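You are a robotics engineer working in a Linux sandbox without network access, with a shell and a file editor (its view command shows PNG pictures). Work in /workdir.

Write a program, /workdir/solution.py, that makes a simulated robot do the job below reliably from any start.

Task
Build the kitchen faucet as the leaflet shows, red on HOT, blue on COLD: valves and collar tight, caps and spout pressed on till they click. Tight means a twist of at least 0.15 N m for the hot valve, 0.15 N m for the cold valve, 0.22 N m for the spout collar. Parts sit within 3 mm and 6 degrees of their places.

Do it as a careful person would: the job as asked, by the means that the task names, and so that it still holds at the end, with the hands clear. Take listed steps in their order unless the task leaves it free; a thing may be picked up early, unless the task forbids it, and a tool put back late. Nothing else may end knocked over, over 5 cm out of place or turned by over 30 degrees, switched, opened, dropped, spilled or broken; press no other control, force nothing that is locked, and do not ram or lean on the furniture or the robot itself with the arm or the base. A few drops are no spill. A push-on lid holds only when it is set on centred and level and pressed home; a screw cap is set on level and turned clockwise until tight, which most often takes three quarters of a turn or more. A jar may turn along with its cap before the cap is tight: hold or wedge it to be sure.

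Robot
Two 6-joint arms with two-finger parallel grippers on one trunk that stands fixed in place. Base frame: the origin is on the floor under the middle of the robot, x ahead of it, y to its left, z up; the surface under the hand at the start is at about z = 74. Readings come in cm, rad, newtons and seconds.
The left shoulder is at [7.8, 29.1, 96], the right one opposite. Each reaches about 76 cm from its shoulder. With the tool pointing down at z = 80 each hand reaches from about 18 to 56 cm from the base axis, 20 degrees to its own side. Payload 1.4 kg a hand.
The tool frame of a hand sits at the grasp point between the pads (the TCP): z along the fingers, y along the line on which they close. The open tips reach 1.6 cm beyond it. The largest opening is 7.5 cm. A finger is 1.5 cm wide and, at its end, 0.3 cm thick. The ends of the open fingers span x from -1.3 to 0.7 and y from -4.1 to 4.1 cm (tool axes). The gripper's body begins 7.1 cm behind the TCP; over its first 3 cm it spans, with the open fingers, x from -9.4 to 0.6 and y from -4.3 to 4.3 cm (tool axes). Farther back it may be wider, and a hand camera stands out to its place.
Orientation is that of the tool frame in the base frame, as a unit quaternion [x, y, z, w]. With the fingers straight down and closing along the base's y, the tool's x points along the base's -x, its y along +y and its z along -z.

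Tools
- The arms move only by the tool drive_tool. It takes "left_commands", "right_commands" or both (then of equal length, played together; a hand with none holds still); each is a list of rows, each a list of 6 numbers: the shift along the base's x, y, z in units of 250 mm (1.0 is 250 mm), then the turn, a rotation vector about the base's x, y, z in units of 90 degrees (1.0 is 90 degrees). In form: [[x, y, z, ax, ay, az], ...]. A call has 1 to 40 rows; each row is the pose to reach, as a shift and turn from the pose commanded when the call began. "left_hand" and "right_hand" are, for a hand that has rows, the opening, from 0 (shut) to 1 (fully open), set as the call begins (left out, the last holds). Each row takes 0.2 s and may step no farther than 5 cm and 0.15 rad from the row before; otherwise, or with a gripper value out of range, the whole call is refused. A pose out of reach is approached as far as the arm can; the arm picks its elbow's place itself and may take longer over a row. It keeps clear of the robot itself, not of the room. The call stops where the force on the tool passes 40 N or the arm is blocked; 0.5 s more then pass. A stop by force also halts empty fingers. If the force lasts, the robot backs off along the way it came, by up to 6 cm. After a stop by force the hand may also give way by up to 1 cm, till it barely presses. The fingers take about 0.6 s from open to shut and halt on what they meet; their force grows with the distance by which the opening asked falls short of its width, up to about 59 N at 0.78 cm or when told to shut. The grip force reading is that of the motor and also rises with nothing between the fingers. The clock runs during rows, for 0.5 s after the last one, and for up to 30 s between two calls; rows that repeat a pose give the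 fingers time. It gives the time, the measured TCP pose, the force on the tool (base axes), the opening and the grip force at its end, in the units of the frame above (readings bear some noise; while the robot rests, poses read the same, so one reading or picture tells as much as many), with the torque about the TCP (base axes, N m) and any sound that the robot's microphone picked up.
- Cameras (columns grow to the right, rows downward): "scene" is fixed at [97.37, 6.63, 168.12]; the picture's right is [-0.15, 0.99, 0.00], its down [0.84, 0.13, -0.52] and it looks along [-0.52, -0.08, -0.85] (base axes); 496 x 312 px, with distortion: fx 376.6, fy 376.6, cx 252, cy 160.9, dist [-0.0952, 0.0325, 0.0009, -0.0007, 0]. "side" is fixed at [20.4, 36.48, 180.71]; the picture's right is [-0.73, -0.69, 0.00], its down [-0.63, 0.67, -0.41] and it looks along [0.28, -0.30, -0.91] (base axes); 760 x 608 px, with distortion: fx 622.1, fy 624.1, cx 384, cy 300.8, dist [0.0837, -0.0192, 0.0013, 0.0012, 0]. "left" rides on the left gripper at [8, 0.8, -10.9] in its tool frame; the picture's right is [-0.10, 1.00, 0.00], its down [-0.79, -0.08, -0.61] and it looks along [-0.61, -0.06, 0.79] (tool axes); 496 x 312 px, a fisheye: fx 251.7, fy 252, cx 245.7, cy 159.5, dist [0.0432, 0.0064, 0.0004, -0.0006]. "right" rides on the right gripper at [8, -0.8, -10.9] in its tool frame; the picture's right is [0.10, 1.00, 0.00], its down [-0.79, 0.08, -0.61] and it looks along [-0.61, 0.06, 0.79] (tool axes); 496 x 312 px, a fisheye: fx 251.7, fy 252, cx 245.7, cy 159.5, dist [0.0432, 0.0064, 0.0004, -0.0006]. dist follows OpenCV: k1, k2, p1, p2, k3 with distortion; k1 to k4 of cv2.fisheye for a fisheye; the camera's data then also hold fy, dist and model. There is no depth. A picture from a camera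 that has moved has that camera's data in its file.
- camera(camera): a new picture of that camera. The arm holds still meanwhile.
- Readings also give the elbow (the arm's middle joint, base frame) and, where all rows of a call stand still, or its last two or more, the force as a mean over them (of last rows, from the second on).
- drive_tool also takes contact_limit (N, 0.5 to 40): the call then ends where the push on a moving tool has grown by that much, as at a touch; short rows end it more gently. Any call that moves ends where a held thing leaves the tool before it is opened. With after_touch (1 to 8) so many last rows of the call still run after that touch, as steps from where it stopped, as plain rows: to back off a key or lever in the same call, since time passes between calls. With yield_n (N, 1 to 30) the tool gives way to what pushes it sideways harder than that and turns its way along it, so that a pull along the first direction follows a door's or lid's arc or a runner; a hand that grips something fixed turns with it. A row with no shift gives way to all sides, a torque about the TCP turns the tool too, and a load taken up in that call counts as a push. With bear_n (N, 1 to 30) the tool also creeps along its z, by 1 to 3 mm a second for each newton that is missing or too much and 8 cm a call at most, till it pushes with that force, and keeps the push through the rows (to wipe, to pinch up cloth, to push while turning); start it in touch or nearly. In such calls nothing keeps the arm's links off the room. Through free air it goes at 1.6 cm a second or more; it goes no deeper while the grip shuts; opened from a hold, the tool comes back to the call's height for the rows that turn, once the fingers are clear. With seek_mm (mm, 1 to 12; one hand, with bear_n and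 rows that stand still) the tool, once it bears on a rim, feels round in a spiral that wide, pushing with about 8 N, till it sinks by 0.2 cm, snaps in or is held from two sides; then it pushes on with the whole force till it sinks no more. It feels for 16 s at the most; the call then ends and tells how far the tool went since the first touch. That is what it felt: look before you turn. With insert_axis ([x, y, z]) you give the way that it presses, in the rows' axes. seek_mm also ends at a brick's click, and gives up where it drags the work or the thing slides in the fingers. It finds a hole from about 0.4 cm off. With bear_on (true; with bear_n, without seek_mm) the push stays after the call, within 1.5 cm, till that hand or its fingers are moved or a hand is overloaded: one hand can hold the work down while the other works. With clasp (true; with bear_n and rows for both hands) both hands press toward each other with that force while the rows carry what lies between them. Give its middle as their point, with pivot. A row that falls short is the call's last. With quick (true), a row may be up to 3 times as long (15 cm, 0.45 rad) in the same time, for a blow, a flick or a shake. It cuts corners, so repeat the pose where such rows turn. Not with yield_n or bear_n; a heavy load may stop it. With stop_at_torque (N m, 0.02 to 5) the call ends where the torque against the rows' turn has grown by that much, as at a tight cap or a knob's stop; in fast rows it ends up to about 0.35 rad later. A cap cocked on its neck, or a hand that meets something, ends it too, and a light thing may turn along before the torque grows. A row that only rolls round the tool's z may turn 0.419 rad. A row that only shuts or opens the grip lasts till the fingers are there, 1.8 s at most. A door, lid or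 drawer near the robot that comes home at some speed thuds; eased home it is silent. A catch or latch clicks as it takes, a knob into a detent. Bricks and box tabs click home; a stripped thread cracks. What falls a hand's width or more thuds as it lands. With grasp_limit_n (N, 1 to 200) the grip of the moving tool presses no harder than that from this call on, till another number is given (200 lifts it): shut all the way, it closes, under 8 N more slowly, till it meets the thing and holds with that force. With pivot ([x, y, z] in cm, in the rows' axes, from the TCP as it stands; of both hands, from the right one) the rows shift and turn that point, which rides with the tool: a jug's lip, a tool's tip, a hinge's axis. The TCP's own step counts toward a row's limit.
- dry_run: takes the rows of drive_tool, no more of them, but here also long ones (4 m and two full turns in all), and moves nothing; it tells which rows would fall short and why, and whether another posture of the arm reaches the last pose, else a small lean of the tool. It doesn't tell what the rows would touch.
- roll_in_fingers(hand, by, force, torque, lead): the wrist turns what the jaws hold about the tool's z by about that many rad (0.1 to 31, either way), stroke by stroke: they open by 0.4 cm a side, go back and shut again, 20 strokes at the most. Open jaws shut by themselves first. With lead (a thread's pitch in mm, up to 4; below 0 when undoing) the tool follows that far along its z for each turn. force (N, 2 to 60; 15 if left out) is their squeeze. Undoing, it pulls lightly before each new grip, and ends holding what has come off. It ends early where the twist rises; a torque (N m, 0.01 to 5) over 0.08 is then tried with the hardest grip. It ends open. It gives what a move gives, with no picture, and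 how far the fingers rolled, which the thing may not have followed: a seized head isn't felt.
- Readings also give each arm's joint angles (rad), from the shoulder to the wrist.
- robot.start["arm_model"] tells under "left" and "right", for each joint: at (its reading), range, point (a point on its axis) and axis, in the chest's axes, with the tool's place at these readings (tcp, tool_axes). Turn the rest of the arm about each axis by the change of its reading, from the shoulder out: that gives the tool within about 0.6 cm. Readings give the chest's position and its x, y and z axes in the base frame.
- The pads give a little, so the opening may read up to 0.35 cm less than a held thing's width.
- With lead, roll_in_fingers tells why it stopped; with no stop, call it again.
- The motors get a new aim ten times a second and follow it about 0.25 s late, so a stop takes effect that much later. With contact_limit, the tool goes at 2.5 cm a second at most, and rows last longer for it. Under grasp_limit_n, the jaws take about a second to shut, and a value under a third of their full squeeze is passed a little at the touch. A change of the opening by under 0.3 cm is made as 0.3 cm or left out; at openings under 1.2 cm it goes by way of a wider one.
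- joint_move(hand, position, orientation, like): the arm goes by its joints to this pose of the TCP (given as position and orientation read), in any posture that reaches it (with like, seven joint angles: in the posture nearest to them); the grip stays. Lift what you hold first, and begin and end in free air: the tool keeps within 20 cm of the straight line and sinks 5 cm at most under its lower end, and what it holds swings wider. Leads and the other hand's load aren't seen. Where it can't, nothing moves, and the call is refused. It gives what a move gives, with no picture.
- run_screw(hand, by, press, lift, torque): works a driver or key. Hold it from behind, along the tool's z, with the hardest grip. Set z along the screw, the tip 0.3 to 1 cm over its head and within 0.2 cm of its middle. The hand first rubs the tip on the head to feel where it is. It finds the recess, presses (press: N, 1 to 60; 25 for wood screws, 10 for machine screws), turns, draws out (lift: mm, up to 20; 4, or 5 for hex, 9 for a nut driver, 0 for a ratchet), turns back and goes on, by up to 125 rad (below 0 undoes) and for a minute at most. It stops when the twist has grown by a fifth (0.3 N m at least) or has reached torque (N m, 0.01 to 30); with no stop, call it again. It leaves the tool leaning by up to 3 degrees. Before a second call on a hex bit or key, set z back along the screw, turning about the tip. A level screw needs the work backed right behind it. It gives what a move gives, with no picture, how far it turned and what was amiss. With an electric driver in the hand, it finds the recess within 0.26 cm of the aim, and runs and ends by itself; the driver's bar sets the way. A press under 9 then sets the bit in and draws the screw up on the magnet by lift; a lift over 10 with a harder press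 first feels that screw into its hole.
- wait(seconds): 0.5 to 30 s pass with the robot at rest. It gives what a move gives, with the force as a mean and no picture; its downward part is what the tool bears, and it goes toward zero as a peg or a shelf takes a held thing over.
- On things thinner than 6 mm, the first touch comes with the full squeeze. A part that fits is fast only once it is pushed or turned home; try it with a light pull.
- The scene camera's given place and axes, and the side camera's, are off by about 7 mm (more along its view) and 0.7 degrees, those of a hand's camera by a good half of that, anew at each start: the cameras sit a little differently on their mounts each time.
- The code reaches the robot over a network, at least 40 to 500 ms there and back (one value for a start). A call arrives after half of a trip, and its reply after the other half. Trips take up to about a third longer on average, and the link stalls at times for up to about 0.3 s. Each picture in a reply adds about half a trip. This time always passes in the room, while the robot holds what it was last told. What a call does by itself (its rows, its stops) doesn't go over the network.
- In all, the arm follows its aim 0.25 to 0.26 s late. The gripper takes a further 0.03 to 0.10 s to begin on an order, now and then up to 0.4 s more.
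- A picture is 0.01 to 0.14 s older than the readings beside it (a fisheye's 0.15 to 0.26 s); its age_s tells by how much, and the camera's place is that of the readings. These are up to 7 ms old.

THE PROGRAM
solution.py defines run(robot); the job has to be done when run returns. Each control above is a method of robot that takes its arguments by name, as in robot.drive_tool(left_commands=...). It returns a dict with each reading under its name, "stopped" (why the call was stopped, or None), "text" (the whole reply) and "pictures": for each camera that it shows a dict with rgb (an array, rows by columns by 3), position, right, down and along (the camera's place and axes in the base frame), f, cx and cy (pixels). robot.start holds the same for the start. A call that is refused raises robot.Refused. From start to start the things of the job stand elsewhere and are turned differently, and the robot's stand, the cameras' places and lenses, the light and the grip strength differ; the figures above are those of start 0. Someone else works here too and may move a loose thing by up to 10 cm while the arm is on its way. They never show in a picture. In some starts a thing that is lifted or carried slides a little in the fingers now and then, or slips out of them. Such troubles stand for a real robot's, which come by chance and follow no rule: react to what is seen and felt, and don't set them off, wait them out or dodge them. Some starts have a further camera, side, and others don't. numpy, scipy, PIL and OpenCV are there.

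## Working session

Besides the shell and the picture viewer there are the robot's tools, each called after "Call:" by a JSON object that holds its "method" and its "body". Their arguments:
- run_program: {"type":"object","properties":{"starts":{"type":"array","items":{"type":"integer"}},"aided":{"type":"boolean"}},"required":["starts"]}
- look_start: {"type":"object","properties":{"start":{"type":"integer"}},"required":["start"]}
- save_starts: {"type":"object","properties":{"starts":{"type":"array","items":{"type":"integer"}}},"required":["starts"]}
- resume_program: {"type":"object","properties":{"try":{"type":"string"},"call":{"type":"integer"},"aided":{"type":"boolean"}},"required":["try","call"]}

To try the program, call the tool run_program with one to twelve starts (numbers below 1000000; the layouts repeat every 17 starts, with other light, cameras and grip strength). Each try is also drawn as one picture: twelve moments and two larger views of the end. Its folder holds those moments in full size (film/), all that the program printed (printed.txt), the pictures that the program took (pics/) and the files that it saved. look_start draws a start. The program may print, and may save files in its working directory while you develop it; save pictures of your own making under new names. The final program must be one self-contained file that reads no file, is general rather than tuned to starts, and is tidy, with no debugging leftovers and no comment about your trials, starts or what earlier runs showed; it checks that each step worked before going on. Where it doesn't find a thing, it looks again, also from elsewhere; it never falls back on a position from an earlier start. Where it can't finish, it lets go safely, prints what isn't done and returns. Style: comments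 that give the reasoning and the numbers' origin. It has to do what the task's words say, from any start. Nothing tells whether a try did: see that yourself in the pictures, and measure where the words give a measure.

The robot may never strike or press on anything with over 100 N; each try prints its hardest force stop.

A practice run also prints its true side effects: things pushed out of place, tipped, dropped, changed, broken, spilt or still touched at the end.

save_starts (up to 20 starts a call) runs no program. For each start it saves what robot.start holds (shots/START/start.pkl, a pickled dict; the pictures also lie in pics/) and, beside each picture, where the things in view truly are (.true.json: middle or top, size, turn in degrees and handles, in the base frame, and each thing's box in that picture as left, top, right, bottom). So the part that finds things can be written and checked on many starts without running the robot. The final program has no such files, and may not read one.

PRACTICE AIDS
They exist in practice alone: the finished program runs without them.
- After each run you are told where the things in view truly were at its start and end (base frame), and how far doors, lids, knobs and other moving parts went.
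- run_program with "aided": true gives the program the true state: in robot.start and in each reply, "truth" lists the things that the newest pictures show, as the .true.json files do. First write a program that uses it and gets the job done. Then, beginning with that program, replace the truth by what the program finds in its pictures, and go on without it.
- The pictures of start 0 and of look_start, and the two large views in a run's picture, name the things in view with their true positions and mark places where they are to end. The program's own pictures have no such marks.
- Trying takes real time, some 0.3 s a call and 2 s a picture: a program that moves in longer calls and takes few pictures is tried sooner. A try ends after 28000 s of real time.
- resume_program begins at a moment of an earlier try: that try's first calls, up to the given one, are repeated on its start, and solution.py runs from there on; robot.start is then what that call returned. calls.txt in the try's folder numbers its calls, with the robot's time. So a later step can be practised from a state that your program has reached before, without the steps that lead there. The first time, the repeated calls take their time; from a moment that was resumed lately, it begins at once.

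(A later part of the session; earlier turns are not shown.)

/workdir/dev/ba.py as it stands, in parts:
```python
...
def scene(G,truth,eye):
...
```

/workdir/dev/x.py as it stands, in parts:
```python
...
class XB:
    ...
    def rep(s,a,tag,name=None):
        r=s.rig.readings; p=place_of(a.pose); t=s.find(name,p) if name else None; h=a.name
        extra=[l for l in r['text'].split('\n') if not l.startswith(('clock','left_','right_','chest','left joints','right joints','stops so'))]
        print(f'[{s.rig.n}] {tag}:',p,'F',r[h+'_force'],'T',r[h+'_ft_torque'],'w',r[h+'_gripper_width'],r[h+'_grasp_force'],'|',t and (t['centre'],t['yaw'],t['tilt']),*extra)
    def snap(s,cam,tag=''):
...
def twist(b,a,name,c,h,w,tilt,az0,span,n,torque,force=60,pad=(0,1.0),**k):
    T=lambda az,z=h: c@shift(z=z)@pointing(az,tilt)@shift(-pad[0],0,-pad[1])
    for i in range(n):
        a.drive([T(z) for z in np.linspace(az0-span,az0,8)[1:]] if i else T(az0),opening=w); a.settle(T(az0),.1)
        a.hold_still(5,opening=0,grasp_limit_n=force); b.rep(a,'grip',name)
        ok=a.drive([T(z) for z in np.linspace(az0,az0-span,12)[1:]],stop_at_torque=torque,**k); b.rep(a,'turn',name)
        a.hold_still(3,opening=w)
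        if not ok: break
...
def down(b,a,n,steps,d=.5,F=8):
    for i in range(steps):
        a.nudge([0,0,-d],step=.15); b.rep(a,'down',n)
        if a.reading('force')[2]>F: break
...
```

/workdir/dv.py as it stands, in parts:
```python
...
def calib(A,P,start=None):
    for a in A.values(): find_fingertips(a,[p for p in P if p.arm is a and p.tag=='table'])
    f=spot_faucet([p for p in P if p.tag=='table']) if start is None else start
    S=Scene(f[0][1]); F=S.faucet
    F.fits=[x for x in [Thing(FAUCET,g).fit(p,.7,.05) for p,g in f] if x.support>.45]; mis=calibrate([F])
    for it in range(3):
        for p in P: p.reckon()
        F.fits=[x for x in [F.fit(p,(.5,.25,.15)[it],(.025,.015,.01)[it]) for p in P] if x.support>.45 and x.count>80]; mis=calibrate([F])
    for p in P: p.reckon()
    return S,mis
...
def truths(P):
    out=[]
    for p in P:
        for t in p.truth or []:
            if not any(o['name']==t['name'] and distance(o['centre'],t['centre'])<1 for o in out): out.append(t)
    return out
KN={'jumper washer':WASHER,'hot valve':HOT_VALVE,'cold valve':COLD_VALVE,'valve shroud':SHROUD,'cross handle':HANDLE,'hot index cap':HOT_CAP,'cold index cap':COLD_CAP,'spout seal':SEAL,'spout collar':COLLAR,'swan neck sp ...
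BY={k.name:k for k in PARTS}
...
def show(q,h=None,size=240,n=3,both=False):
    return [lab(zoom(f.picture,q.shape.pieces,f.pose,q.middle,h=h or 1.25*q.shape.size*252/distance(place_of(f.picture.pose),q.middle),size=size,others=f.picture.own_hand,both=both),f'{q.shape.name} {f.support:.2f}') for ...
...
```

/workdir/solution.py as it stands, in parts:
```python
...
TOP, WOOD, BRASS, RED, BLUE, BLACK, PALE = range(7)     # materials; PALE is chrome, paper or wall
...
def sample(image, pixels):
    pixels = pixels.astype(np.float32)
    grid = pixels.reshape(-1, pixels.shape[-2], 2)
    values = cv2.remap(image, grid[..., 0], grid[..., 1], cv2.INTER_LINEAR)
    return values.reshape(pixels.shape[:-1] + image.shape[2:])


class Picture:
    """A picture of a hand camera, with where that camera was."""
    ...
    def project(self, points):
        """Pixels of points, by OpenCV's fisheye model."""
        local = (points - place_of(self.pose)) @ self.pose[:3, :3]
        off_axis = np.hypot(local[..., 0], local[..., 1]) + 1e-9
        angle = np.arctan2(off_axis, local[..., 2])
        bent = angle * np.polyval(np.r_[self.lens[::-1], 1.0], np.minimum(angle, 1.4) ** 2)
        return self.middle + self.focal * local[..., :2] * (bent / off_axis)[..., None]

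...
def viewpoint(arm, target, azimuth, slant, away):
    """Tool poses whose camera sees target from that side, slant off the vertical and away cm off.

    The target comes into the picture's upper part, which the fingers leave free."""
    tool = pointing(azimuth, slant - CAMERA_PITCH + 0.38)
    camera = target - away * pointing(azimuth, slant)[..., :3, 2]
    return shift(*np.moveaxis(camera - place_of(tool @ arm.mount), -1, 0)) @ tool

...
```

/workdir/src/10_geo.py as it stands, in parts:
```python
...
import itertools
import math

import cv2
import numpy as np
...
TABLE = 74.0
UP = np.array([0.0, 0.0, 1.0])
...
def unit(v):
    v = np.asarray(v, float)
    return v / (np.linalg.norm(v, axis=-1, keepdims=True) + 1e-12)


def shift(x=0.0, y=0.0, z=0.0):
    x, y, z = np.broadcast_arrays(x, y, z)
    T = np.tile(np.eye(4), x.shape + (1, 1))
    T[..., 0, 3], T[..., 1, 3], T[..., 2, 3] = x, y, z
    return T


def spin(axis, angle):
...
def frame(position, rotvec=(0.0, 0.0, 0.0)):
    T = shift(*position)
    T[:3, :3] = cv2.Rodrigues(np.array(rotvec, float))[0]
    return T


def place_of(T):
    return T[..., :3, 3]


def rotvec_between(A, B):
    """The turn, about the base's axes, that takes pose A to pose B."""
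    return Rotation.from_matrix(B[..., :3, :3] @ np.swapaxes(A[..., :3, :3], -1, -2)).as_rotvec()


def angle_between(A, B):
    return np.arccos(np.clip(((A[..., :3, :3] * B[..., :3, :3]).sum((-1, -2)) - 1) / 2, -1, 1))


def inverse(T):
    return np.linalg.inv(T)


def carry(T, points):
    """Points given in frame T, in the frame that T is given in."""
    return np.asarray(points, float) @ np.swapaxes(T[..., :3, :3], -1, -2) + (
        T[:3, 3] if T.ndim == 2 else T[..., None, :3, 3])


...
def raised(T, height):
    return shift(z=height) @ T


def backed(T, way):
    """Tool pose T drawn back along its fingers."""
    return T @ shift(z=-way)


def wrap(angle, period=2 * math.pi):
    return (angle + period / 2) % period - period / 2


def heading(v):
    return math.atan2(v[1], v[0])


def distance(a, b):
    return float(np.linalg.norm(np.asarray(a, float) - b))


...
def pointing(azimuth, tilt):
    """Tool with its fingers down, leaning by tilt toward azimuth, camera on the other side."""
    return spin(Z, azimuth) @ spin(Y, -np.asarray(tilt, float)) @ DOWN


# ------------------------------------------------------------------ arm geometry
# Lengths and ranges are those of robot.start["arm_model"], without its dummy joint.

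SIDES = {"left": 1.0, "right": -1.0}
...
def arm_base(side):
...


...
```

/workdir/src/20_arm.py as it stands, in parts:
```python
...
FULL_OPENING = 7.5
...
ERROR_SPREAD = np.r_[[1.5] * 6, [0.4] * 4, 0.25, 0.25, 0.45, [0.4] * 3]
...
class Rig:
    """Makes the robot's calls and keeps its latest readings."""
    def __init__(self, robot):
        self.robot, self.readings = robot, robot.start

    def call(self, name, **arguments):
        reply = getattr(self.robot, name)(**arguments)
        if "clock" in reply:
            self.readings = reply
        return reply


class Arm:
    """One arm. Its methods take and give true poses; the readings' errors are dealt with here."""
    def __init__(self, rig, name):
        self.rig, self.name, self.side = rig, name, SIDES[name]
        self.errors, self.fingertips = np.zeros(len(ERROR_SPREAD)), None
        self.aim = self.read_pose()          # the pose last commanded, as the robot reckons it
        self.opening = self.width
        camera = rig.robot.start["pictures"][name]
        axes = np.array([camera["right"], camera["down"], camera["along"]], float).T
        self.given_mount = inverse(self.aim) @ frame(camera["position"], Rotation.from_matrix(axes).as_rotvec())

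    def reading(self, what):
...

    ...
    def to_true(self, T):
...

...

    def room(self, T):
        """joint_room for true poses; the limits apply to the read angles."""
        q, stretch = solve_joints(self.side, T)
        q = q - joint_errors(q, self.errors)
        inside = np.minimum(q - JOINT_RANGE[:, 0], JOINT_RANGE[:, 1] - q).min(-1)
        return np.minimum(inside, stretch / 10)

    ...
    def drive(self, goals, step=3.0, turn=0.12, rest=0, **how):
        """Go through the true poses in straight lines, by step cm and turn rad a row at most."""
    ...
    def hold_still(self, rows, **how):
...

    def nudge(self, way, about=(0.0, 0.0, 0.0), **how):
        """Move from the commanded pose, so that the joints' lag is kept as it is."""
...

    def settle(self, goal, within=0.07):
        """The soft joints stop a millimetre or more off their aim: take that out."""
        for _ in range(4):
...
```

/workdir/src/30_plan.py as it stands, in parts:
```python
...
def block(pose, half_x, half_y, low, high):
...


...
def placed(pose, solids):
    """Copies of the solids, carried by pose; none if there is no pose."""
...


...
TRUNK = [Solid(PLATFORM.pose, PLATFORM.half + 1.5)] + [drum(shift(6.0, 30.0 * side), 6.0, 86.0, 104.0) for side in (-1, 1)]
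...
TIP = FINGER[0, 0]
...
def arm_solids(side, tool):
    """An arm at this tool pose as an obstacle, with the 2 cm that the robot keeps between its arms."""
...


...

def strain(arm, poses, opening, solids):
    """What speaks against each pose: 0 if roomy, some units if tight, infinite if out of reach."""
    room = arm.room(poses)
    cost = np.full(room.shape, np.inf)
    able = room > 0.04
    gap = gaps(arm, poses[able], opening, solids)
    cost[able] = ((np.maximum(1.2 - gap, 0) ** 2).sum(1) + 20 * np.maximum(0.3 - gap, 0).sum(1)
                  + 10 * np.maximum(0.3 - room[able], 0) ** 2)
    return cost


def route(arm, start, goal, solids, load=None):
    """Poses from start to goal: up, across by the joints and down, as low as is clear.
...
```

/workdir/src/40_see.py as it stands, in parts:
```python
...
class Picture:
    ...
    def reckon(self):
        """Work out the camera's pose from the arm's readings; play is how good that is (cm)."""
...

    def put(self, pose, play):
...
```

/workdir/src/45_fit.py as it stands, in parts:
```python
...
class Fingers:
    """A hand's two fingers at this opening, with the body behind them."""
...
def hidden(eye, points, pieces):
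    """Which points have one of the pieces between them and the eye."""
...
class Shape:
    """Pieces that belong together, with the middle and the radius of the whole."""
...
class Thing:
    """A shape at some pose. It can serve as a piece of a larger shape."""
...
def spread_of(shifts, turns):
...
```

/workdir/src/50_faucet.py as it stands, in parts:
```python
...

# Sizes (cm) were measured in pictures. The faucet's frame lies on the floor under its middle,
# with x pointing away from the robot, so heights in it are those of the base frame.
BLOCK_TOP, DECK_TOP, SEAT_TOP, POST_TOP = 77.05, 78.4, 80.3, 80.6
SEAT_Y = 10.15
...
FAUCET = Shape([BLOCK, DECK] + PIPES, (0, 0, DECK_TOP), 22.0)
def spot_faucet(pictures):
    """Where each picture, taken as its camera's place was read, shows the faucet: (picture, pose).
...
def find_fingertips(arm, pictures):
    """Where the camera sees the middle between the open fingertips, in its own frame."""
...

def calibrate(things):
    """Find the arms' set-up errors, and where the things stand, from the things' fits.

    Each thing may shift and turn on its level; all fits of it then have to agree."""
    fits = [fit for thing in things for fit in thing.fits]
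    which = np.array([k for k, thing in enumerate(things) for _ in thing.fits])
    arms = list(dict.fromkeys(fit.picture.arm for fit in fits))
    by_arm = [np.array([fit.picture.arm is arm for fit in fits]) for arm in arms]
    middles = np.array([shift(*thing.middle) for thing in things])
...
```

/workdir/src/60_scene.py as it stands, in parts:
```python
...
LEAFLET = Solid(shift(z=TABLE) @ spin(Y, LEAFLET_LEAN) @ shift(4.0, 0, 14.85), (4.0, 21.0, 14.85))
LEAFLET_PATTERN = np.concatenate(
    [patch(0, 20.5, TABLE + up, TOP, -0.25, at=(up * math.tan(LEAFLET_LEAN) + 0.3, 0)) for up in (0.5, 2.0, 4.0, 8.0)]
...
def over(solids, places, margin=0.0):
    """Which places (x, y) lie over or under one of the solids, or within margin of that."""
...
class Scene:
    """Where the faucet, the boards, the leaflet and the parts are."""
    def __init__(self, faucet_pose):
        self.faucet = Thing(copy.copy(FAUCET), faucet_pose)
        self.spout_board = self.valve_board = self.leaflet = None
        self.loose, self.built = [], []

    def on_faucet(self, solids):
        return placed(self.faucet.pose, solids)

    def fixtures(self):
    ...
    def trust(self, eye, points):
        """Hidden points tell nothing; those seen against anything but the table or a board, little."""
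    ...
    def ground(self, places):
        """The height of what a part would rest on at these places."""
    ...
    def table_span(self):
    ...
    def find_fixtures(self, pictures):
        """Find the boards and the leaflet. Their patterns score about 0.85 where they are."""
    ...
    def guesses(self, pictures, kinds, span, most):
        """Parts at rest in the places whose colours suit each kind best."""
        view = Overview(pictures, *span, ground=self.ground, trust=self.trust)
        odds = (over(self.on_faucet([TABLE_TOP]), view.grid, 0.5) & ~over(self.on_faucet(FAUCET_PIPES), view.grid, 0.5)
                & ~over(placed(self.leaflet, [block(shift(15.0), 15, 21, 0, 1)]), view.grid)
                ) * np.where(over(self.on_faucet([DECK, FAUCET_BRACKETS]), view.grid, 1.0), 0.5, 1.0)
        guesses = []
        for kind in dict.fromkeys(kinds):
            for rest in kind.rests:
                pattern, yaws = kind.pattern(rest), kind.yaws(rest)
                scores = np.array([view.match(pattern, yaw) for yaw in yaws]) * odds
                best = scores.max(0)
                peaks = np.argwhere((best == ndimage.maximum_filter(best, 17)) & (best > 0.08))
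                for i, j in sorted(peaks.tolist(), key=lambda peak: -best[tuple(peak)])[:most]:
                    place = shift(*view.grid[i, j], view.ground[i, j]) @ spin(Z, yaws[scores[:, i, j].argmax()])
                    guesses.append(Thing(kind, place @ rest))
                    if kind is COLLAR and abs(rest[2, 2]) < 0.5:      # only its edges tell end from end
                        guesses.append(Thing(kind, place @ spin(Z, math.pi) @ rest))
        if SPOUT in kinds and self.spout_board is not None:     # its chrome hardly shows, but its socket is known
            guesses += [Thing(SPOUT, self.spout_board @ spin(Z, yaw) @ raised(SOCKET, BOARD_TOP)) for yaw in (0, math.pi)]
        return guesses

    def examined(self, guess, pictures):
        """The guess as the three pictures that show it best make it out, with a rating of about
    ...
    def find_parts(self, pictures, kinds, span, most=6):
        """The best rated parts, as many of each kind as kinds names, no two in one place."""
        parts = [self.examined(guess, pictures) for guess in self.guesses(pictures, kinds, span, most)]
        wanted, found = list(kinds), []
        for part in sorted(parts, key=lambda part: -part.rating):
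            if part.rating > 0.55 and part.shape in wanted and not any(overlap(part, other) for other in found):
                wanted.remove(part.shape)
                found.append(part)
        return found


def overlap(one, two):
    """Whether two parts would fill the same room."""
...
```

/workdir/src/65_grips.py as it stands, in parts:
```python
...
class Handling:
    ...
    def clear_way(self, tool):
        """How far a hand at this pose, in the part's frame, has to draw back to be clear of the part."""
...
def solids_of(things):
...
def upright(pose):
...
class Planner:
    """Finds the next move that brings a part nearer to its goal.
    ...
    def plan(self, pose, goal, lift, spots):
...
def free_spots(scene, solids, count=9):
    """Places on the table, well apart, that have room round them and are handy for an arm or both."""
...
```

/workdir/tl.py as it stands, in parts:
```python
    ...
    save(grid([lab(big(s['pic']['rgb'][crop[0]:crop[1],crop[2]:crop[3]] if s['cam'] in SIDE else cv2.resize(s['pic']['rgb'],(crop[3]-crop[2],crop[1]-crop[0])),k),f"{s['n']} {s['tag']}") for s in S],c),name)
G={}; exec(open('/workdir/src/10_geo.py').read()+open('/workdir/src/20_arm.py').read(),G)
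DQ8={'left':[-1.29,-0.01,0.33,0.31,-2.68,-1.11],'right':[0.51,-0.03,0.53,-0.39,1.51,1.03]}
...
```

```bash
cd /workdir && cat > src/70_crew.py <<'E'


# ------------------------------------------------------------------ moving and looking

class Setback(Exception):
    """Something didn't go as planned, and the step has to be taken up anew."""


def parked(arm):
    """A pose high at the arm's own side, out of the other arm's way."""
    return shift(25.0, 33.0 * arm.side, 103.0) @ pointing(0, 0.15)


class Crew:
    """Both arms in the room: it moves them clear of everything known, and looks with their cameras."""

    def __init__(self, robot):
        self.rig = Rig(robot)
        self.arms = [Arm(self.rig, name) for name in SIDES]
        self.scene = None
        self.unseen = []         # room to stay out of until it has been looked at

    def other(self, arm):
        return self.arms[arm is self.arms[0]]

    def things(self):
        """Everything that stands on the table or beside it."""
        if self.scene is None:
            return self.unseen + TRUNK
        return self.unseen + TRUNK + self.scene.fixtures() + solids_of(self.scene.loose + self.scene.built)

    def solids(self, arm, other_parked=False):
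        other = self.other(arm)
        table = block(np.eye(4), 200, 200, 0, TABLE)
        held = [] if other.held is None else solids_of([other.holding()])
        return self.things() + [table] + held + arm_solids(other.side, parked(other) if other_parked else other.pose)

    def insist(self, arrived):
        if not arrived:
            raise Setback(self.rig.readings["stopped"] or "a pose was out of reach")

    def go(self, arm, goal, **how):
        load = None
        if arm.held is not None:
            points = carry(arm.held.pose, HANDLING[arm.held.shape].points[::3])
            load = np.c_[points, np.full(len(points), 0.3)]
        poses, lack = route(arm, arm.pose, goal, self.solids(arm), load)
        if lack > 2.0:
            raise Setback("no clear way was found")
        self.insist(arm.drive(poses, step=3.6, turn=0.14, **how))

    def park(self, arm):
        if distance(place_of(arm.pose), place_of(parked(arm))) > 5:
            self.go(arm, parked(arm))

    def look(self, arm):
        return Picture(arm, self.rig.call("camera", camera=arm.name)["pictures"][arm.name])

    def viewpoint_for(self, arm, points, slant, away, azimuth=0.0, unlike=(), hiding=(), solids=()):
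        """The best tool pose to see these points from, and what speaks against it.

        slant, away and azimuth (counted from the arm's own direction to them) are wishes;
        the view should differ from those of the pictures in unlike."""
        target = np.mean(points, axis=0)
        turns, slants, aways = (v.ravel() for v in np.meshgrid(
            np.arange(-2.0, 2.01, 0.2), np.arange(0, 1.35, 0.11), away * np.array([0.85, 1, 1.25, 1.55])))
        tools = viewpoint(arm, target, heading(target - arm_base(arm.side)) + turns, slants, aways[:, None])
        eyes = place_of(tools @ arm.mount)
        costs = (slants - slant) ** 2 + 0.25 * (turns - azimuth) ** 2 + 4 * np.log(aways / away) ** 2
        for picture in unlike:
            costs += 2 * np.exp(-((unit(eyes - target) - unit(place_of(picture.pose) - target)) ** 2).sum(1) / 0.6 ** 2)
        costs += strain(arm, tools, arm.opening, self.solids(arm) + list(solids), 3.0)
        hiding = list(hiding) + ([] if self.scene is None else self.scene.hiding())
        best = np.argsort(costs)[:150]
        costs[best] += [5 * hidden(eye, points, hiding).mean() for eye in eyes[best]]
        k = best[np.argmin(costs[best])]
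        return tools[k], costs[k]

    def look_at(self, arm, points, slant, away, **wishes):
        """A picture of these points, or None if the arm finds no place to take it from."""
        tool, cost = self.viewpoint_for(arm, np.reshape(points, (-1, 3)), slant, away, **wishes)
        if cost > 12:
            return None
        self.go(arm, tool, **({} if arm.held else {"opening": FULL_OPENING}))
        return self.look(arm)

    def try_looks(self, arm, views):
        """Pictures for a list of look_at's arguments, leaving out those that can't be had."""
        self.park(self.other(arm))
        pictures = []
        for points, slant, away, wishes in views:
            try:
                pictures.append(self.look_at(arm, points, slant, away, **wishes))
            except Setback:
                continue
        return [picture for picture in pictures if picture is not None]

    # -------------------------------------------------------------- the first survey

    def survey(self):
        """Find the faucet, calibrate the arms on it, and find the fixtures and the parts."""
        # Until they are found, the spout (18 cm tall) and the wall at the left may be anywhere.
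        self.unseen = [block(shift(60.0), 42, 60, 0, 91), block(shift(y=66.0), 100, 20, 0, 200), block(shift(88.0), 20, 60, 0, 102)]
        pictures = []
        for away, slant in ((33, 0.0), (38, 0.4), (33, 0.8)):
            for arm in self.arms:
                places = [(24, 32), (42, 34), (60, 34), (62, 6), (44, 6), (25, 4)]
                mine = self.try_looks(arm, [((x, y * arm.side, TABLE), slant, away, {}) for x, y in places])
                find_fingertips(arm, mine)
                pictures += mine
            spotted = spot_faucet(pictures)
            fits = [fit for fit in (Thing(FAUCET, pose).fit(picture, 0.7, 0.05) for picture, pose in spotted) if fit.support > 0.45]
            if len({fit.picture.arm for fit in fits}) == len(self.arms):
                break
        else:
            raise Setback("the faucet wasn't found")
        self.scene = Scene(spotted[0][1])
        self.scene.faucet.fits = fits
        calibrate(self.scene.faucet)
        self.refine(pictures, (0.5,))

        # Views from all round make each joint's error show. The small parts are under 7 cm tall.
        self.unseen = [block(self.scene.faucet.pose, 40, 50, 0, 81)] + (
            self.unseen[:1] if self.scene.spout_board is None else [block(self.scene.spout_board, 11, 9, 0, 93)])
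        views = [(0, -1.2, 0.5, 27), (6, -0.6, 0.2, 24), (-6, 0, 0.8, 26), (8, 0, 0.3, 20),
                 (6, 0.6, 0.7, 22), (0, 1.2, 0.3, 26), (3, 0.9, 0.1, 22), (0, -0.3, 0.5, 21)]
        for arm in self.arms[::-1]:
            pictures += self.try_looks(arm, [(carry(self.scene.faucet.pose, (0, y * arm.side, 79)), slant, away,
                                              {"azimuth": azimuth * arm.side}) for y, azimuth, slant, away in views])
        self.refine(pictures, (0.4, 0.25, 0.15))
        self.scene.find_hot_side(pictures)
        self.scene.loose = self.scene.find_parts(pictures, PARTS, self.scene.table_span())
        self.unseen = []
        return pictures

    def refine(self, pictures, leeways):
        """Calibrate on the faucet anew, with each of these leeways (cm) for its fits, and find the fixtures."""
        faucet = self.scene.faucet
        for leeway in leeways:
            for picture in pictures:
                picture.reckon()
            fits = [faucet.fit(picture, leeway, leeway / 18) for picture in pictures]
            faucet.fits = [fit for fit in fits if fit.support > 0.45 and fit.count > 80]
            calibrate(faucet)
        for picture in pictures:
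            picture.reckon()
        self.scene.find_fixtures(pictures)

    # -------------------------------------------------------------- looking for parts

    def scan(self, places, pictures, away):
        """Add pictures until each of the places shows well in about two, or is found to be hidden."""
        def worth(picture):
            eye = place_of(picture.pose)
            seen = sample(picture.free, picture.project(places)) * self.scene.trust(eye, places)
            return seen * np.minimum((away / np.linalg.norm(places - eye, axis=1)) ** 3, 1)

        need = 1.5 - sum(worth(picture) for picture in pictures) + np.zeros(len(places))
        near = np.exp(-((places[:, None] - places) ** 2).sum(-1) / 10 ** 2)
        for arm in sorted(self.arms, key=lambda arm: arm.pose[2, 3]):
            mine = places[:, 1] * arm.side >= 0
            while (need[mine] > 0.3).any():
                k = np.argmax(near @ np.maximum(need, 0) * (need > 0.3) * mine)
                earlier = [picture for picture in pictures if worth(picture)[k] > 0.3]
                for picture in self.try_looks(arm, [(places[k], 0.3, 0.85 * away, {"unlike": earlier})]):
                    pictures.append(picture)
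                    need -= worth(picture)
                need -= 0.8 * near[k] ** 3

    def search(self, kinds, pictures, near=None, reach=14.0, away=30.0):
        """Look over the table, or only within reach of a place, for parts of these kinds."""
        places = carry(self.scene.faucet.pose, [(x, y, TABLE) for x in np.arange(-25, 24, 4.0) for y in np.arange(-46, 47, 4.0)])
        places[:, 2] = self.scene.ground(places) + 0.8
        wanted = ~over(placed(self.scene.leaflet, [UNDER_LEAFLET]), places)
        span = self.scene.table_span()
        if near is not None:
            wanted &= np.linalg.norm(places[:, :2] - near[:2], axis=1) < reach
            span = near[:2] - reach - 4, near[:2] + reach + 4
        self.scan(places[wanted], pictures, away)
        found = self.scene.find_parts(pictures, kinds, span)
        self.scene.take_note(found)
        return found

    def inspect(self, part, arm):
        """The part as close pictures of this arm show it, or None if it isn't there any more."""
        self.park(self.other(arm))
        kind, pictures = part.shape, []
        points = carry(part.pose, HANDLING[kind].points[::len(HANDLING[kind].points) // 8])
        for azimuth in (-0.5, 0.5, 0.0):
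            wishes = {"azimuth": azimuth * arm.side, "unlike": pictures}
            pictures += self.try_looks(arm, [(points, 1.0 if kind is SPOUT else 0.45, 17 + 1.3 * kind.size, wishes)])
            if len(pictures) > 1:
                span = part.middle[:2] - kind.size - 4, part.middle[:2] + kind.size + 4
                guesses = [Thing(kind, part.pose)] + self.scene.guesses(pictures, [kind], span, 2)
                seen = max((self.scene.examined(guess, pictures) for guess in guesses), key=lambda seen: seen.rating)
                if seen.rating > 0.65:
                    return seen, pictures
        return None, pictures
E
cat > src/75_hands.py <<'E'


# ------------------------------------------------------------------ taking and putting

class Hands(Crew):
    """Takes parts, sets them down and feels for what they meet."""

    def approach(self, arm, goal):
        """Move gently to the goal; tells how far short of it (cm) something stopped the hand."""
        for _ in range(4):       # friction can feign a touch, so go on while there is headway
            before = place_of(arm.pose)
            if arm.drive(goal, step=1.0, contact_limit=8) or distance(before, place_of(arm.pose)) < 0.15:
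                break
        return distance(place_of(arm.pose), place_of(goal))

    def sink(self, arm, depth, push, steer=lambda: np.zeros(3), done=lambda: False):
        """Lower the hand in small steps by depth, or till it pushes with that force; tells how far it sank.

        steer() gives the sideways error to take out on the way."""
        top, free = arm.pose[2, 3], []
        for _ in range(int(depth / 0.2 + push) + 8):
            left = depth - (top - arm.pose[2, 3])
            force = arm.reading("force")[2]
            if left < 0.03 or done() or (len(free) > 1 and force - np.median(free) > push):
                break
            before = arm.pose[2, 3]
            self.insist(arm.nudge(0.7 * steer() - np.clip(left, 0.08, 0.2) * UP, rest=1))
            # While the hand keeps up with its steps, the force that is read is only the joints' friction.
            if before - arm.pose[2, 3] > 0.12 and len(free) < 4 or len(free) < 2:
                free.append(arm.reading("force")[2])
        return top - arm.pose[2, 3]

    def relax(self, arm):
        """Take the push off: the soft joints would spring as the fingers open."""
        self.insist(arm.drive(arm.pose))

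    def take(self, move, part, pictures):
        """Pick the part up. The pictures are close ones of the same arm."""
        arm, grip, kind = move.arm, move.grip, part.shape
        back = HANDLING[kind].clear_way(inverse(part.pose) @ move.pick)
        self.scene.loose.append(part)
        self.go(arm, backed(move.pick, back), opening=grip.opening)

        # A last look shows whether it is still there, and from where it counts most.
        last = self.look(arm)
        turns = 0.01 if upright(part.pose) and part.pose[2, 2] > 0.999 else 0.04
        seen = part.located(pictures[-2:] + [last], spread_of(0.25, (turns, turns, 0.06)), self.scene.hiding())
        there = [fit for fit in seen.fits if fit.picture is last]
        if there and there[0].count > 25 and there[0].support < 0.45 * kind.usual:
            raise Setback(f"the {kind.name} isn't where it was")
        tool = seen.pose @ inverse(part.pose) @ move.pick
        pad = carry(tool, PAD)
        low = carry(seen.pose, kind.body)[:, 2].max() - self.scene.ground(pad[None])[0] < 0.9 or kind is SEAL

        if self.approach(arm, raised(tool, 0.4 * low)) > 0.6:
            self.shunned.append(move.pick)
            self.withdraw(arm, back)
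            raise Setback(f"the fingers met something on their way to the {kind.name}")
        arm.settle(raised(tool, 0.4 * low))
        if low:      # a flat thing is only caught with the fingertips right on the ground
            self.sink(arm, 1.0, 2.5, steer=lambda: (place_of(tool) - place_of(arm.pose)) * [1, 1, 0])
            self.relax(arm)
        self.scene.loose.remove(part)
        arm.hold_still(6, opening=SEAL_HOLD if kind is SEAL else 0.0)
        arm.held = Thing(kind, centred(inverse(arm.pose) @ seen.pose, grip))
        if not grip.width - 0.75 < arm.width < grip.width + 0.35:
            self.shunned.append(move.pick)
            self.let_go(arm, grip.opening, back)
            self.scene.loose.append(part)
            raise Setback(f"the fingers didn't catch the {kind.name}")
        self.insist(arm.nudge(3.0 * UP, step=1.0))

    def withdraw(self, arm, way):
        """Draw the fingers back along their length, and a little upward."""
        arm.drive([raised(backed(arm.pose, way * share), 0.6 * share) for share in (0.5, 1.0)], step=1.5)

    def let_go(self, arm, opening, way):
        self.relax(arm)
        arm.hold_still(2, opening=opening)
        arm.held = None
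        self.withdraw(arm, way)

    def set_down(self, move):
        """Leave the held part on the table, to be taken anew."""
        arm, kind = move.arm, move.arm.held.shape
        lowest = carry(move.put @ arm.held.pose, kind.body)[:, 2].min() - 0.05
        above = raised(move.put, TABLE + 0.7 - lowest)
        self.go(arm, raised(above, 2.5))
        self.approach(arm, above)
        self.sink(arm, 1.2, 3.0)
        self.scene.loose.append(Thing(kind, shift(*(arm.holding().middle - carry(move.rest, kind.middle))[:2]) @ move.rest))
        self.let_go(arm, move.grip.opening, HANDLING[kind].clear_way(inverse(arm.held.pose)))


def centred(pose, grip):
    """A part's pose in the tool frame once the shutting fingers have centred it and, if it lay askew, squared it."""
    pad = carry(pose, place_of(grip.place))
    axis = pose[:3, 2] if abs(pose[1, 2]) < 0.7 else pose[:3, 2] * np.sign(pose[1, 2])
    square = unit(axis * ([1, 0, 1] if abs(pose[1, 2]) < 0.7 else [0, 1, 0]))
    return frame(pad * [1, 0, 1], np.cross(axis, square)) @ shift(*-pad) @ pose
E
cat > src/80_job.py <<'E'


# ------------------------------------------------------------------ building

SEAL_HOLD = 2.8      # the opening at which the soft seal is held: squeezed by 0.6 cm, it doesn't drop


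class Step:
    """One step of the leaflet. The heights are those of the part's foot: where it first can meet
    what it goes onto, where it is let go, and where it ends. side is 1 for HOT, -1 for COLD.
    A part that has to click takes a push (N); one that is screwed down, a twist (N m)."""

    def __init__(self, kind, side, entry, release, seated, push=0.0, twist=0.0):
        self.kind, self.side, self.entry, self.release, self.seated = kind, side, entry, release, seated
        self.push, self.twist = push, twist
        self.name = {1: "hot ", 0: "", -1: "cold "}[side] + kind.name.split()[-1]


STEPS = (
    # The fingers can't open inside of the seat, so the washer falls its last 5 mm.
    [Step(WASHER, side, SEAT_TOP, 79.3, 78.8) for side in (1, -1)]
    # A valve goes over the washer's stem, and its thread then draws it in by 5 mm.
    + [Step(kind, side, 81.6, 80.0, 79.5, twist=0.15) for kind, side in ((HOT_VALVE, 1), (COLD_VALVE, -1))]
    + [Step(SHROUD, side, 81.9, DECK_TOP, DECK_TOP) for side in (1, -1)]
    + [Step(HANDLE, side, 86.2, 83.6, 83.6) for side in (1, -1)]
    + [Step(kind, side, 86.2, 85.25, 85.25, push=22) for kind, side in ((HOT_CAP, 1), (COLD_CAP, -1))]
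    # Squeezed, the seal doesn't pass over the post; it is let go on its top and combed down.
    + [Step(SEAL, 0, POST_TOP, 80.45, DECK_TOP), Step(COLLAR, 0, POST_TOP, 79.4, 78.9, twist=0.22),
       Step(SPOUT, 0, 83.7, 81.5, 81.5, push=28)])


def turned_like(goal, pose, period):
    """The goal, turned about its axis by whole periods (by any angle if that is 0) to be most like pose."""
    relative = inverse(goal) @ pose
    angle = math.atan2(relative[1, 0] - relative[0, 1], relative[0, 0] + relative[1, 1])
    return goal @ spin(Z, angle - (wrap(angle, period) if period else 0.0))


class Job(Hands):
    """Builds the faucet, step by step."""

    def __init__(self, robot):
        super().__init__(robot)
        self.shunned = []

    def goal(self, step, height):
        return self.scene.front() @ shift(0, step.side * SEAT_Y, height)

    def approach_height(self, step):
        """From this height of its foot on, a part is clear of what stands in its place."""
        tops = [solid.pose[2, 3] + solid.half[2] for solid in solids_of(self.scene.built)
                if over([solid], place_of(self.goal(step, 0))[None])[0]]
        return max(tops + [step.entry]) + 1.3

    def planner(self, kind):
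        return Planner(kind, self.scene, {arm: self.solids(arm, other_parked=True) for arm in self.arms}, self.shunned)

    def next_move(self, part, step):
        lift = self.approach_height(step) + 1.5 - step.release
        return self.planner(part.shape).plan(part.pose, self.goal(step, step.release), lift, free_spots(self.scene, self.things()))

    # -------------------------------------------------------------- fetching

    def candidate(self, step):
        """The loose part that suits this step best, looked for if none is known."""
        for away in (None, 30.0, 24.0):
            if away is not None:
                self.search(self.scene.missing(), [], away=away)
            parts = [part for part in self.scene.loose if part.shape is step.kind]
            if parts:
                return max(parts, key=lambda part: carry(inverse(self.scene.front()), part.middle)[1] * step.side)
        raise Setback(f"no {step.kind.name} was found")

    def fetch(self, step, plan):
        """Pick up the part for this step, by the move that plan(part, step) gives."""
        part = self.candidate(step)
        self.scene.loose.remove(part)
        move = plan(part, step)
        arm = move.arm or min(self.arms, key=lambda arm: distance(arm_base(arm.side), part.middle))
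        for _ in range(2):
            self.scene.loose.append(part)
            seen, pictures = self.inspect(part, arm)
            self.scene.loose.remove(part)
            if seen is None:
                self.search(self.scene.missing(), pictures, near=part.middle)
                raise Setback(f"the {step.kind.name} isn't where it was")
            part = self.scene.rested(seen)
            move = plan(part, step)
            if move.arm in (arm, None):
                break
            arm = move.arm
        if move.cost > 25:
            self.scene.loose.append(part)
            raise Setback(f"the {step.kind.name} is out of reach")
        self.park(self.other(move.arm))
        self.take(move, part, [picture for picture in pictures if picture.arm is move.arm])
        return move

    # -------------------------------------------------------------- measuring at the faucet

    def anchored(self, arm, near, others):
        """A picture whose place is taken from the faucet in it, which is surer than the arm's readings."""
        picture, faucet = self.look(arm), self.scene.faucet
        fit = Fit(self.scene.whole(), picture, shift(*near), spread_of(0.25, 0.01), others)
        if fit.support > 0.3 and fit.count > 40:
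            picture.put(faucet.pose @ inverse(fit.pose) @ picture.pose, 0.03)
        return picture

    def post_watcher(self, step, tool, opening, unlike):
        """Bring the other hand to where it sees the part's place from the side."""
        arm = tool[0]
        points = carry(self.goal(step, step.entry), [(x, y, z) for x in (-0.7, 0.7) for y in (-0.7, 0.7) for z in (0.1, 1.2)])
        hands = [raised(tool[1], up) for up in (0, self.approach_height(step) + 1.5 - step.release)]
        pose, cost = self.viewpoint_for(self.other(arm), points, 1.0, 21.0, unlike=unlike,
                                        hiding=[Fingers(opening, raised(tool[1], step.entry + 0.5 - step.release))],
                                        solids=[solid for hand in hands for solid in arm_solids(arm.side, hand)])
        if cost < 12:
            self.go(self.other(arm), pose, opening=FULL_OPENING)
        return cost < 12

    def measure(self, arm, step, watched):
        """See where the held part is, from its own hand and from the side; returns the pictures."""
        held, near = arm.holding(), place_of(self.goal(step, step.entry))
        fingers = Fingers(arm.width, arm.pose)
        pictures = [self.anchored(arm, near, [held])]
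        if watched:
            pictures.append(self.anchored(self.other(arm), near, [held, fingers]))
        # The fingers fix it along their y; across that it may have slid or swung.
        pivot, others = arm.pose @ shift(*PAD), [self.scene.whole(), fingers]
        seen = held.located(pictures, spread_of((0.25, 0.15, 0.25), (0.015, 0.03, 0.03)), others, pivot)
        slid = held.located(pictures, spread_of((0.5, 0.15, 0.5), (0.03, 0.2, 0.1)), others, pivot)
        seen = slid if slid.support > 1.12 * seen.support else seen
        if seen.support < 0.4 * step.kind.usual:
            raise Setback(f"the {step.kind.name} can't be made out in the hand")
        arm.held = Thing(step.kind, inverse(arm.pose) @ seen.pose)
        return pictures

    def over_goal(self, arm, step, height):
        """The tool pose that has the held part in line with its place, its foot at this height."""
        period = step.kind.period if step.kind in (HANDLE, SPOUT) else 0.0
        return turned_like(self.goal(step, height), arm.holding().pose, period) @ inverse(arm.held.pose)

    def sideways_error(self, arm, step):
        return (place_of(self.goal(step, 0)) - place_of(arm.holding().pose)) * [1, 1, 0]

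    # -------------------------------------------------------------- putting in

    def insert(self, move, step):
        """Line the held part up with its place, lower it into that and let go."""
        arm, high = move.arm, self.approach_height(step)
        self.go(arm, raised(move.put, high + 1.5 - step.release))
        self.insist(arm.drive(raised(move.put, high - step.release), step=1.0))
        watched = self.post_watcher(step, (arm, move.put), move.grip.opening, [self.look(arm)])
        self.measure(arm, step, watched)
        for _ in range(3):
            self.insist(arm.drive(self.over_goal(arm, step, arm.holding().pose[2, 3]), step=0.5))
            for _ in range(4):
                self.insist(arm.drive(self.over_goal(arm, step, step.entry + 0.45), step=0.8))
                arm.settle(self.over_goal(arm, step, step.entry + 0.45), 0.04)
                self.measure(arm, step, watched)
                if np.linalg.norm(self.sideways_error(arm, step)) < 0.06 and arm.holding().pose[2, 2] > math.cos(0.035):
                    break
            clicks = self.rig.clicks

            def steer():     # once it has entered, the part is guided by what it goes onto
                return self.sideways_error(arm, step) * (arm.holding().pose[2, 3] > step.entry - 0.25)

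            extra = 0.0 if step.kind is WASHER else 0.4
            self.sink(arm, arm.holding().pose[2, 3] - step.release + extra, 5.0, steer)
            if arm.holding().pose[2, 3] < step.release + 0.45 + 0.4 * bool(step.push):
                break
            self.relax(arm)
            self.insist(arm.nudge((step.entry + 0.8 - arm.holding().pose[2, 3]) * UP, step=0.5))
            self.measure(arm, step, watched)
        else:
            raise Setback(f"the {step.name} doesn't go in")
        if step.push:
            self.sink(arm, 1.0, step.push, done=lambda: self.rig.clicks > clicks)
        left = arm.holding()
        self.let_go(arm, move.grip.opening, HANDLING[step.kind].clear_way(inverse(arm.held.pose)))
        return left, watched, self.rig.clicks > clicks

    def check(self, arm, step, height, guesses, watched):
        """The part as it shows at its place now, and whether it sits there with its foot at this height."""
        near, whole = place_of(self.goal(step, step.entry)), self.scene.whole()
        period = step.kind.period if step.kind in (HANDLE, SPOUT) else 0.0
        goal = turned_like(self.goal(step, height), guesses[0].pose, period)
        pictures = [self.anchored(arm, near, guesses[:1])]
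        if watched:
            pictures.append(self.anchored(self.other(arm), near, guesses[:1] + [Fingers(arm.width, arm.pose)]))
        others = [whole, Fingers(arm.width, arm.pose)]
        seen = max([Thing(step.kind, goal).located(pictures, spread_of(0.12, 0.04), others)]
                   + [guess.located(pictures, spread_of(0.4, 0.15), others) for guess in guesses],
                   key=lambda seen: seen.support * (1.15 if distance(place_of(seen.pose), place_of(goal)) < 0.25 else 1))
        seen.rating = seen.support / step.kind.usual
        return seen, distance(place_of(seen.pose), place_of(goal)), angle_between(seen.pose, turned_like(goal, seen.pose, period))

    def comb(self, arm, tool):
        """Push the seal down its post with the fingertips on either side of that."""
        above = shift(*(place_of(self.goal(STEPS[-3], POST_TOP + 1.2)) - carry(tool, [0.13, 0, TIP]))) @ tool
        self.insist(arm.drive(above, opening=2.3))
        arm.settle(above)
        self.sink(arm, POST_TOP + 1.2 - DECK_TOP - 0.4, 4.0, lambda: (place_of(above) - place_of(arm.pose)) * [1, 1, 0])
        self.relax(arm)
        self.insist(arm.nudge(5.0 * UP))

    # -------------------------------------------------------------- screwing

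    def strokes(self, step, centre, opening):
        """The arm, the tool's tilt and the longest sweep of its azimuth that is clear."""
        best = (-np.inf,)
        azimuths, tilts = np.radians(np.arange(-180, 181, 10)), np.arange(0.1, 0.75, 0.08)
        for arm in self.arms:
            tools = centre @ pointing(azimuths[None], tilts[:, None] + 0 * azimuths) @ shift(*-PAD)
            solids = self.solids(arm, other_parked=True)
            costs = strain(arm, tools, opening, solids) + strain(arm, raised(tools, -0.4), opening, []) + strain(arm, raised(tools, 7), opening, [])
            for (k, tilt), sixths in itertools.product(enumerate(tilts), (1, 2, 3)):
                worst = np.lib.stride_tricks.sliding_window_view(costs[k], 6 * sixths + 1).max(1)
                worth = 0.6 * sixths - worst.min() - 3 * (tilt - 0.26) ** 2
                if worth > best[0]:
                    best = worth, arm, tilt, azimuths[worst.argmin() + 6 * sixths], sixths * math.pi / 3
        if best[0] < -10:
            raise Setback(f"there is no room to turn the {step.name}")
        return best[1:]

    def screw(self, step):
        """Turn the part clockwise, stroke by stroke, till it takes twice the twist that is asked."""
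        height, width = (81.8, 2.9) if step.kind is not COLLAR else (82.4, 3.3)
        centre, opening = self.goal(step, height), width + 1.5
        arm, tilt, first, sweep = self.strokes(step, centre, opening)

        def tools(start, end, press=0.0):
            azimuths = np.linspace(start, end, 2 + int(abs(end - start) / 0.11))[1:]
            return raised(centre, -press) @ pointing(azimuths, tilt) @ shift(*-PAD)

        def azimuth():
            return first + wrap(heading((inverse(centre) @ arm.pose)[:, 1]) - math.pi / 2 - first + sweep / 2) - sweep / 2

        self.park(self.other(arm))
        start = tools(first, first)[-1]
        self.scene.loose.append(Thing(step.kind, self.goal(step, step.release)))
        try:
            self.go(arm, raised(start, 7.0), opening=opening)
        finally:
            self.scene.loose.pop()
        if self.approach(arm, start) > 0.6:
            self.insist(arm.nudge(7.0 * UP))
            raise Setback(f"the fingers met something on their way to the {step.name}")
        turned, idle, tight = 0.0, [], False
        while turned < 5 * 2 * math.pi and not tight:        # three turns are usual
            arm.settle(start, 0.1)
            arm.hold_still(1, opening=0.0)
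            if not width - 0.7 < arm.width < width + 0.4:
                break
            for _ in range(12):
                # The thread only takes under a light push, which the soft joints give for 3.5 mm.
                if arm.drive(tools(azimuth(), first - sweep, 0.35), stop_at_torque=0.35):
                    idle.append(arm.reading("ft_torque")[2])
                    break
                tight = self.holds_twist(arm, centre, np.median(idle or [0.1]) + step.twist + 0.2)
                if tight or azimuth() < first - sweep + 0.05:
                    break
            turned += first - azimuth()
            self.relax(arm)
            arm.hold_still(1, opening=opening)
            if not tight:
                self.insist(arm.drive(tools(azimuth(), first), turn=0.14))
        flats = spin(Z, azimuth() + math.pi / 2)
        self.insist(arm.nudge(7.0 * UP))
        return arm, tight, Thing(step.kind, self.goal(step, step.seated) @ flats)

    def holds_twist(self, arm, centre, twist):
        """Turn on by small steps; tells whether the twist then rises to this and stays."""
        twists = []
        for _ in range(6):
            self.insist(arm.drive(centre @ spin(Z, -0.04) @ inverse(centre) @ arm.to_true(arm.aim), rest=3))
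            twists.append(arm.reading("ft_torque")[2])
            if min(twists[-2:]) > twist and len(twists) > 1:
                return True
            if len(twists) > 2 and twists[-1] < twist - 0.25:
                break
        return False

    # -------------------------------------------------------------- the steps

    def attempt(self, step):
        for _ in range(4):
            move = self.fetch(step, self.next_move)
            if move.rest is None:
                break
            self.set_down(move)
        else:
            raise Setback(f"the {step.name} couldn't be brought into a good grip")
        arm = move.arm
        left, watched, clicked = self.insert(move, step)
        if step.kind is SEAL:
            self.comb(arm, move.put)
        height = step.release if step.twist else step.seated
        seen, off, askew = self.check(arm, step, height, [left, Thing(step.kind, raised(left.pose, step.entry - left.pose[2, 3]))], watched)
        if step.twist:
            arm, tight, seen = self.screw(step)
        self.scene.built.append(Thing(step.kind, turned_like(self.goal(step, step.seated), seen.pose, step.kind.period if step.kind in (HANDLE, SPOUT) else 0.0)))

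    def recover(self):
        for arm in self.arms:
            if arm.held is not None:
                near = arm.holding().middle
                arm.held = None
                if arm.width > 0.2:
                    raise RuntimeError("holding")
                arm.drive(raised(arm.pose, 4.0))
                self.search(self.scene.missing(), [], near=near)

    def build(self, steps):
        for step in steps:
            for _ in range(5):
                try:
                    self.attempt(step)
                    break
                except Setback as setback:
                    print(f"{step.name}: {setback}")
                    self.recover()
            else:
                return
        for arm in self.arms:
            self.park(arm)
E
python3 - <<'E'
def sub(f,a,b):
    s=open(f).read(); assert s.count(a)==1,(f,a,s.count(a)); open(f,'w').write(s.replace(a,b))
f='src/20_arm.py'
sub(f,'''        self.robot, self.readings = robot, robot.start
''','''        self.robot, self.readings, self.clicks = robot, robot.start, 0
''')
sub(f,'''            self.readings = reply
''','''            self.readings = reply
        self.clicks += any("heard" in line and ("snap" in line or "click" in line) for line in reply["text"].splitlines())
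''')
sub(f,'''        self.opening = self.width
''','''        self.opening = self.width
        self.held = None                     # the part in the hand, with its pose in the tool frame
''')
sub(f,'''    def room(self, T):
        """joint_room for true poses; the limits apply to the read angles."""''','''    def holding(self):
        """The held part, where it is in the room."""
        return Thing(self.held.shape, self.pose @ self.held.pose)

    def room(self, T):
        """How far (rad) poses are from the arm's limits; 10 cm of stretch count as one rad."""''')
f='src/30_plan.py'
sub(f,'''def strain(arm, poses, opening, solids):
    """What speaks against each pose: 0 if roomy, some units if tight, infinite if out of reach."""''','''def strain(arm, poses, opening, solids, margin=1.2):
    """What speaks against each pose: 0 if all is margin away, some units if tight, infinite if out of reach."""''')
sub(f,'''(np.maximum(1.2 - gap, 0) ** 2).sum(1)''','''(np.maximum(margin - gap, 0) ** 2).sum(1)''')
f='src/50_faucet.py'
s=open(f).read(); s=s[:s.index('def calibrate')]+'''def calibrate(faucet):
    """Find the arms' set-up errors, and where the faucet stands, so that all its fits agree."""
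    fits, middle = faucet.fits, shift(*faucet.shape.middle)
    arms = list(dict.fromkeys(fit.picture.arm for fit in fits))
    by_arm = [np.array([fit.picture.arm is arm for fit in fits]) for arm in arms]
    tools = np.array([fit.picture.read_tool for fit in fits])
    seen = np.array([inverse(fit.picture.pose) @ fit.pose @ middle for fit in fits])
    scale = np.linalg.inv(np.linalg.cholesky([fit.doubt for fit in fits]))

    def stand(values):
        return faucet.pose @ shift(*values[-3:-1]) @ spin(Z, values[-1])

    def misfits(values):
        found, expected = np.zeros_like(seen), stand(values) @ middle
        for arm, mine, errors in zip(arms, by_arm, values[:-3].reshape(len(arms), -1)):
            arm.errors = errors * ERROR_SPREAD
            found[mine] = arm.to_true(tools[mine]) @ arm.mount @ seen[mine]
        return np.einsum("nij,nj->ni", scale, np.c_[place_of(found) - place_of(expected), rotvec_between(expected, found)])

    def residuals(values):
        rows = (misfits(values) * weights).ravel()
        tips = [(carry(arm.mount, arm.fingertips) - [0, 0, TIP]) / 0.03 for arm in arms if arm.fingertips is not None]
        return np.concatenate([rows, values[:-3], values[-3:] / 10] + tips)

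    values = np.concatenate([arm.errors / ERROR_SPREAD for arm in arms] + [np.zeros(3)])
    weights = np.ones((len(fits), 1))
    for _ in range(4):      # a fit that went astray loses its say, round by round
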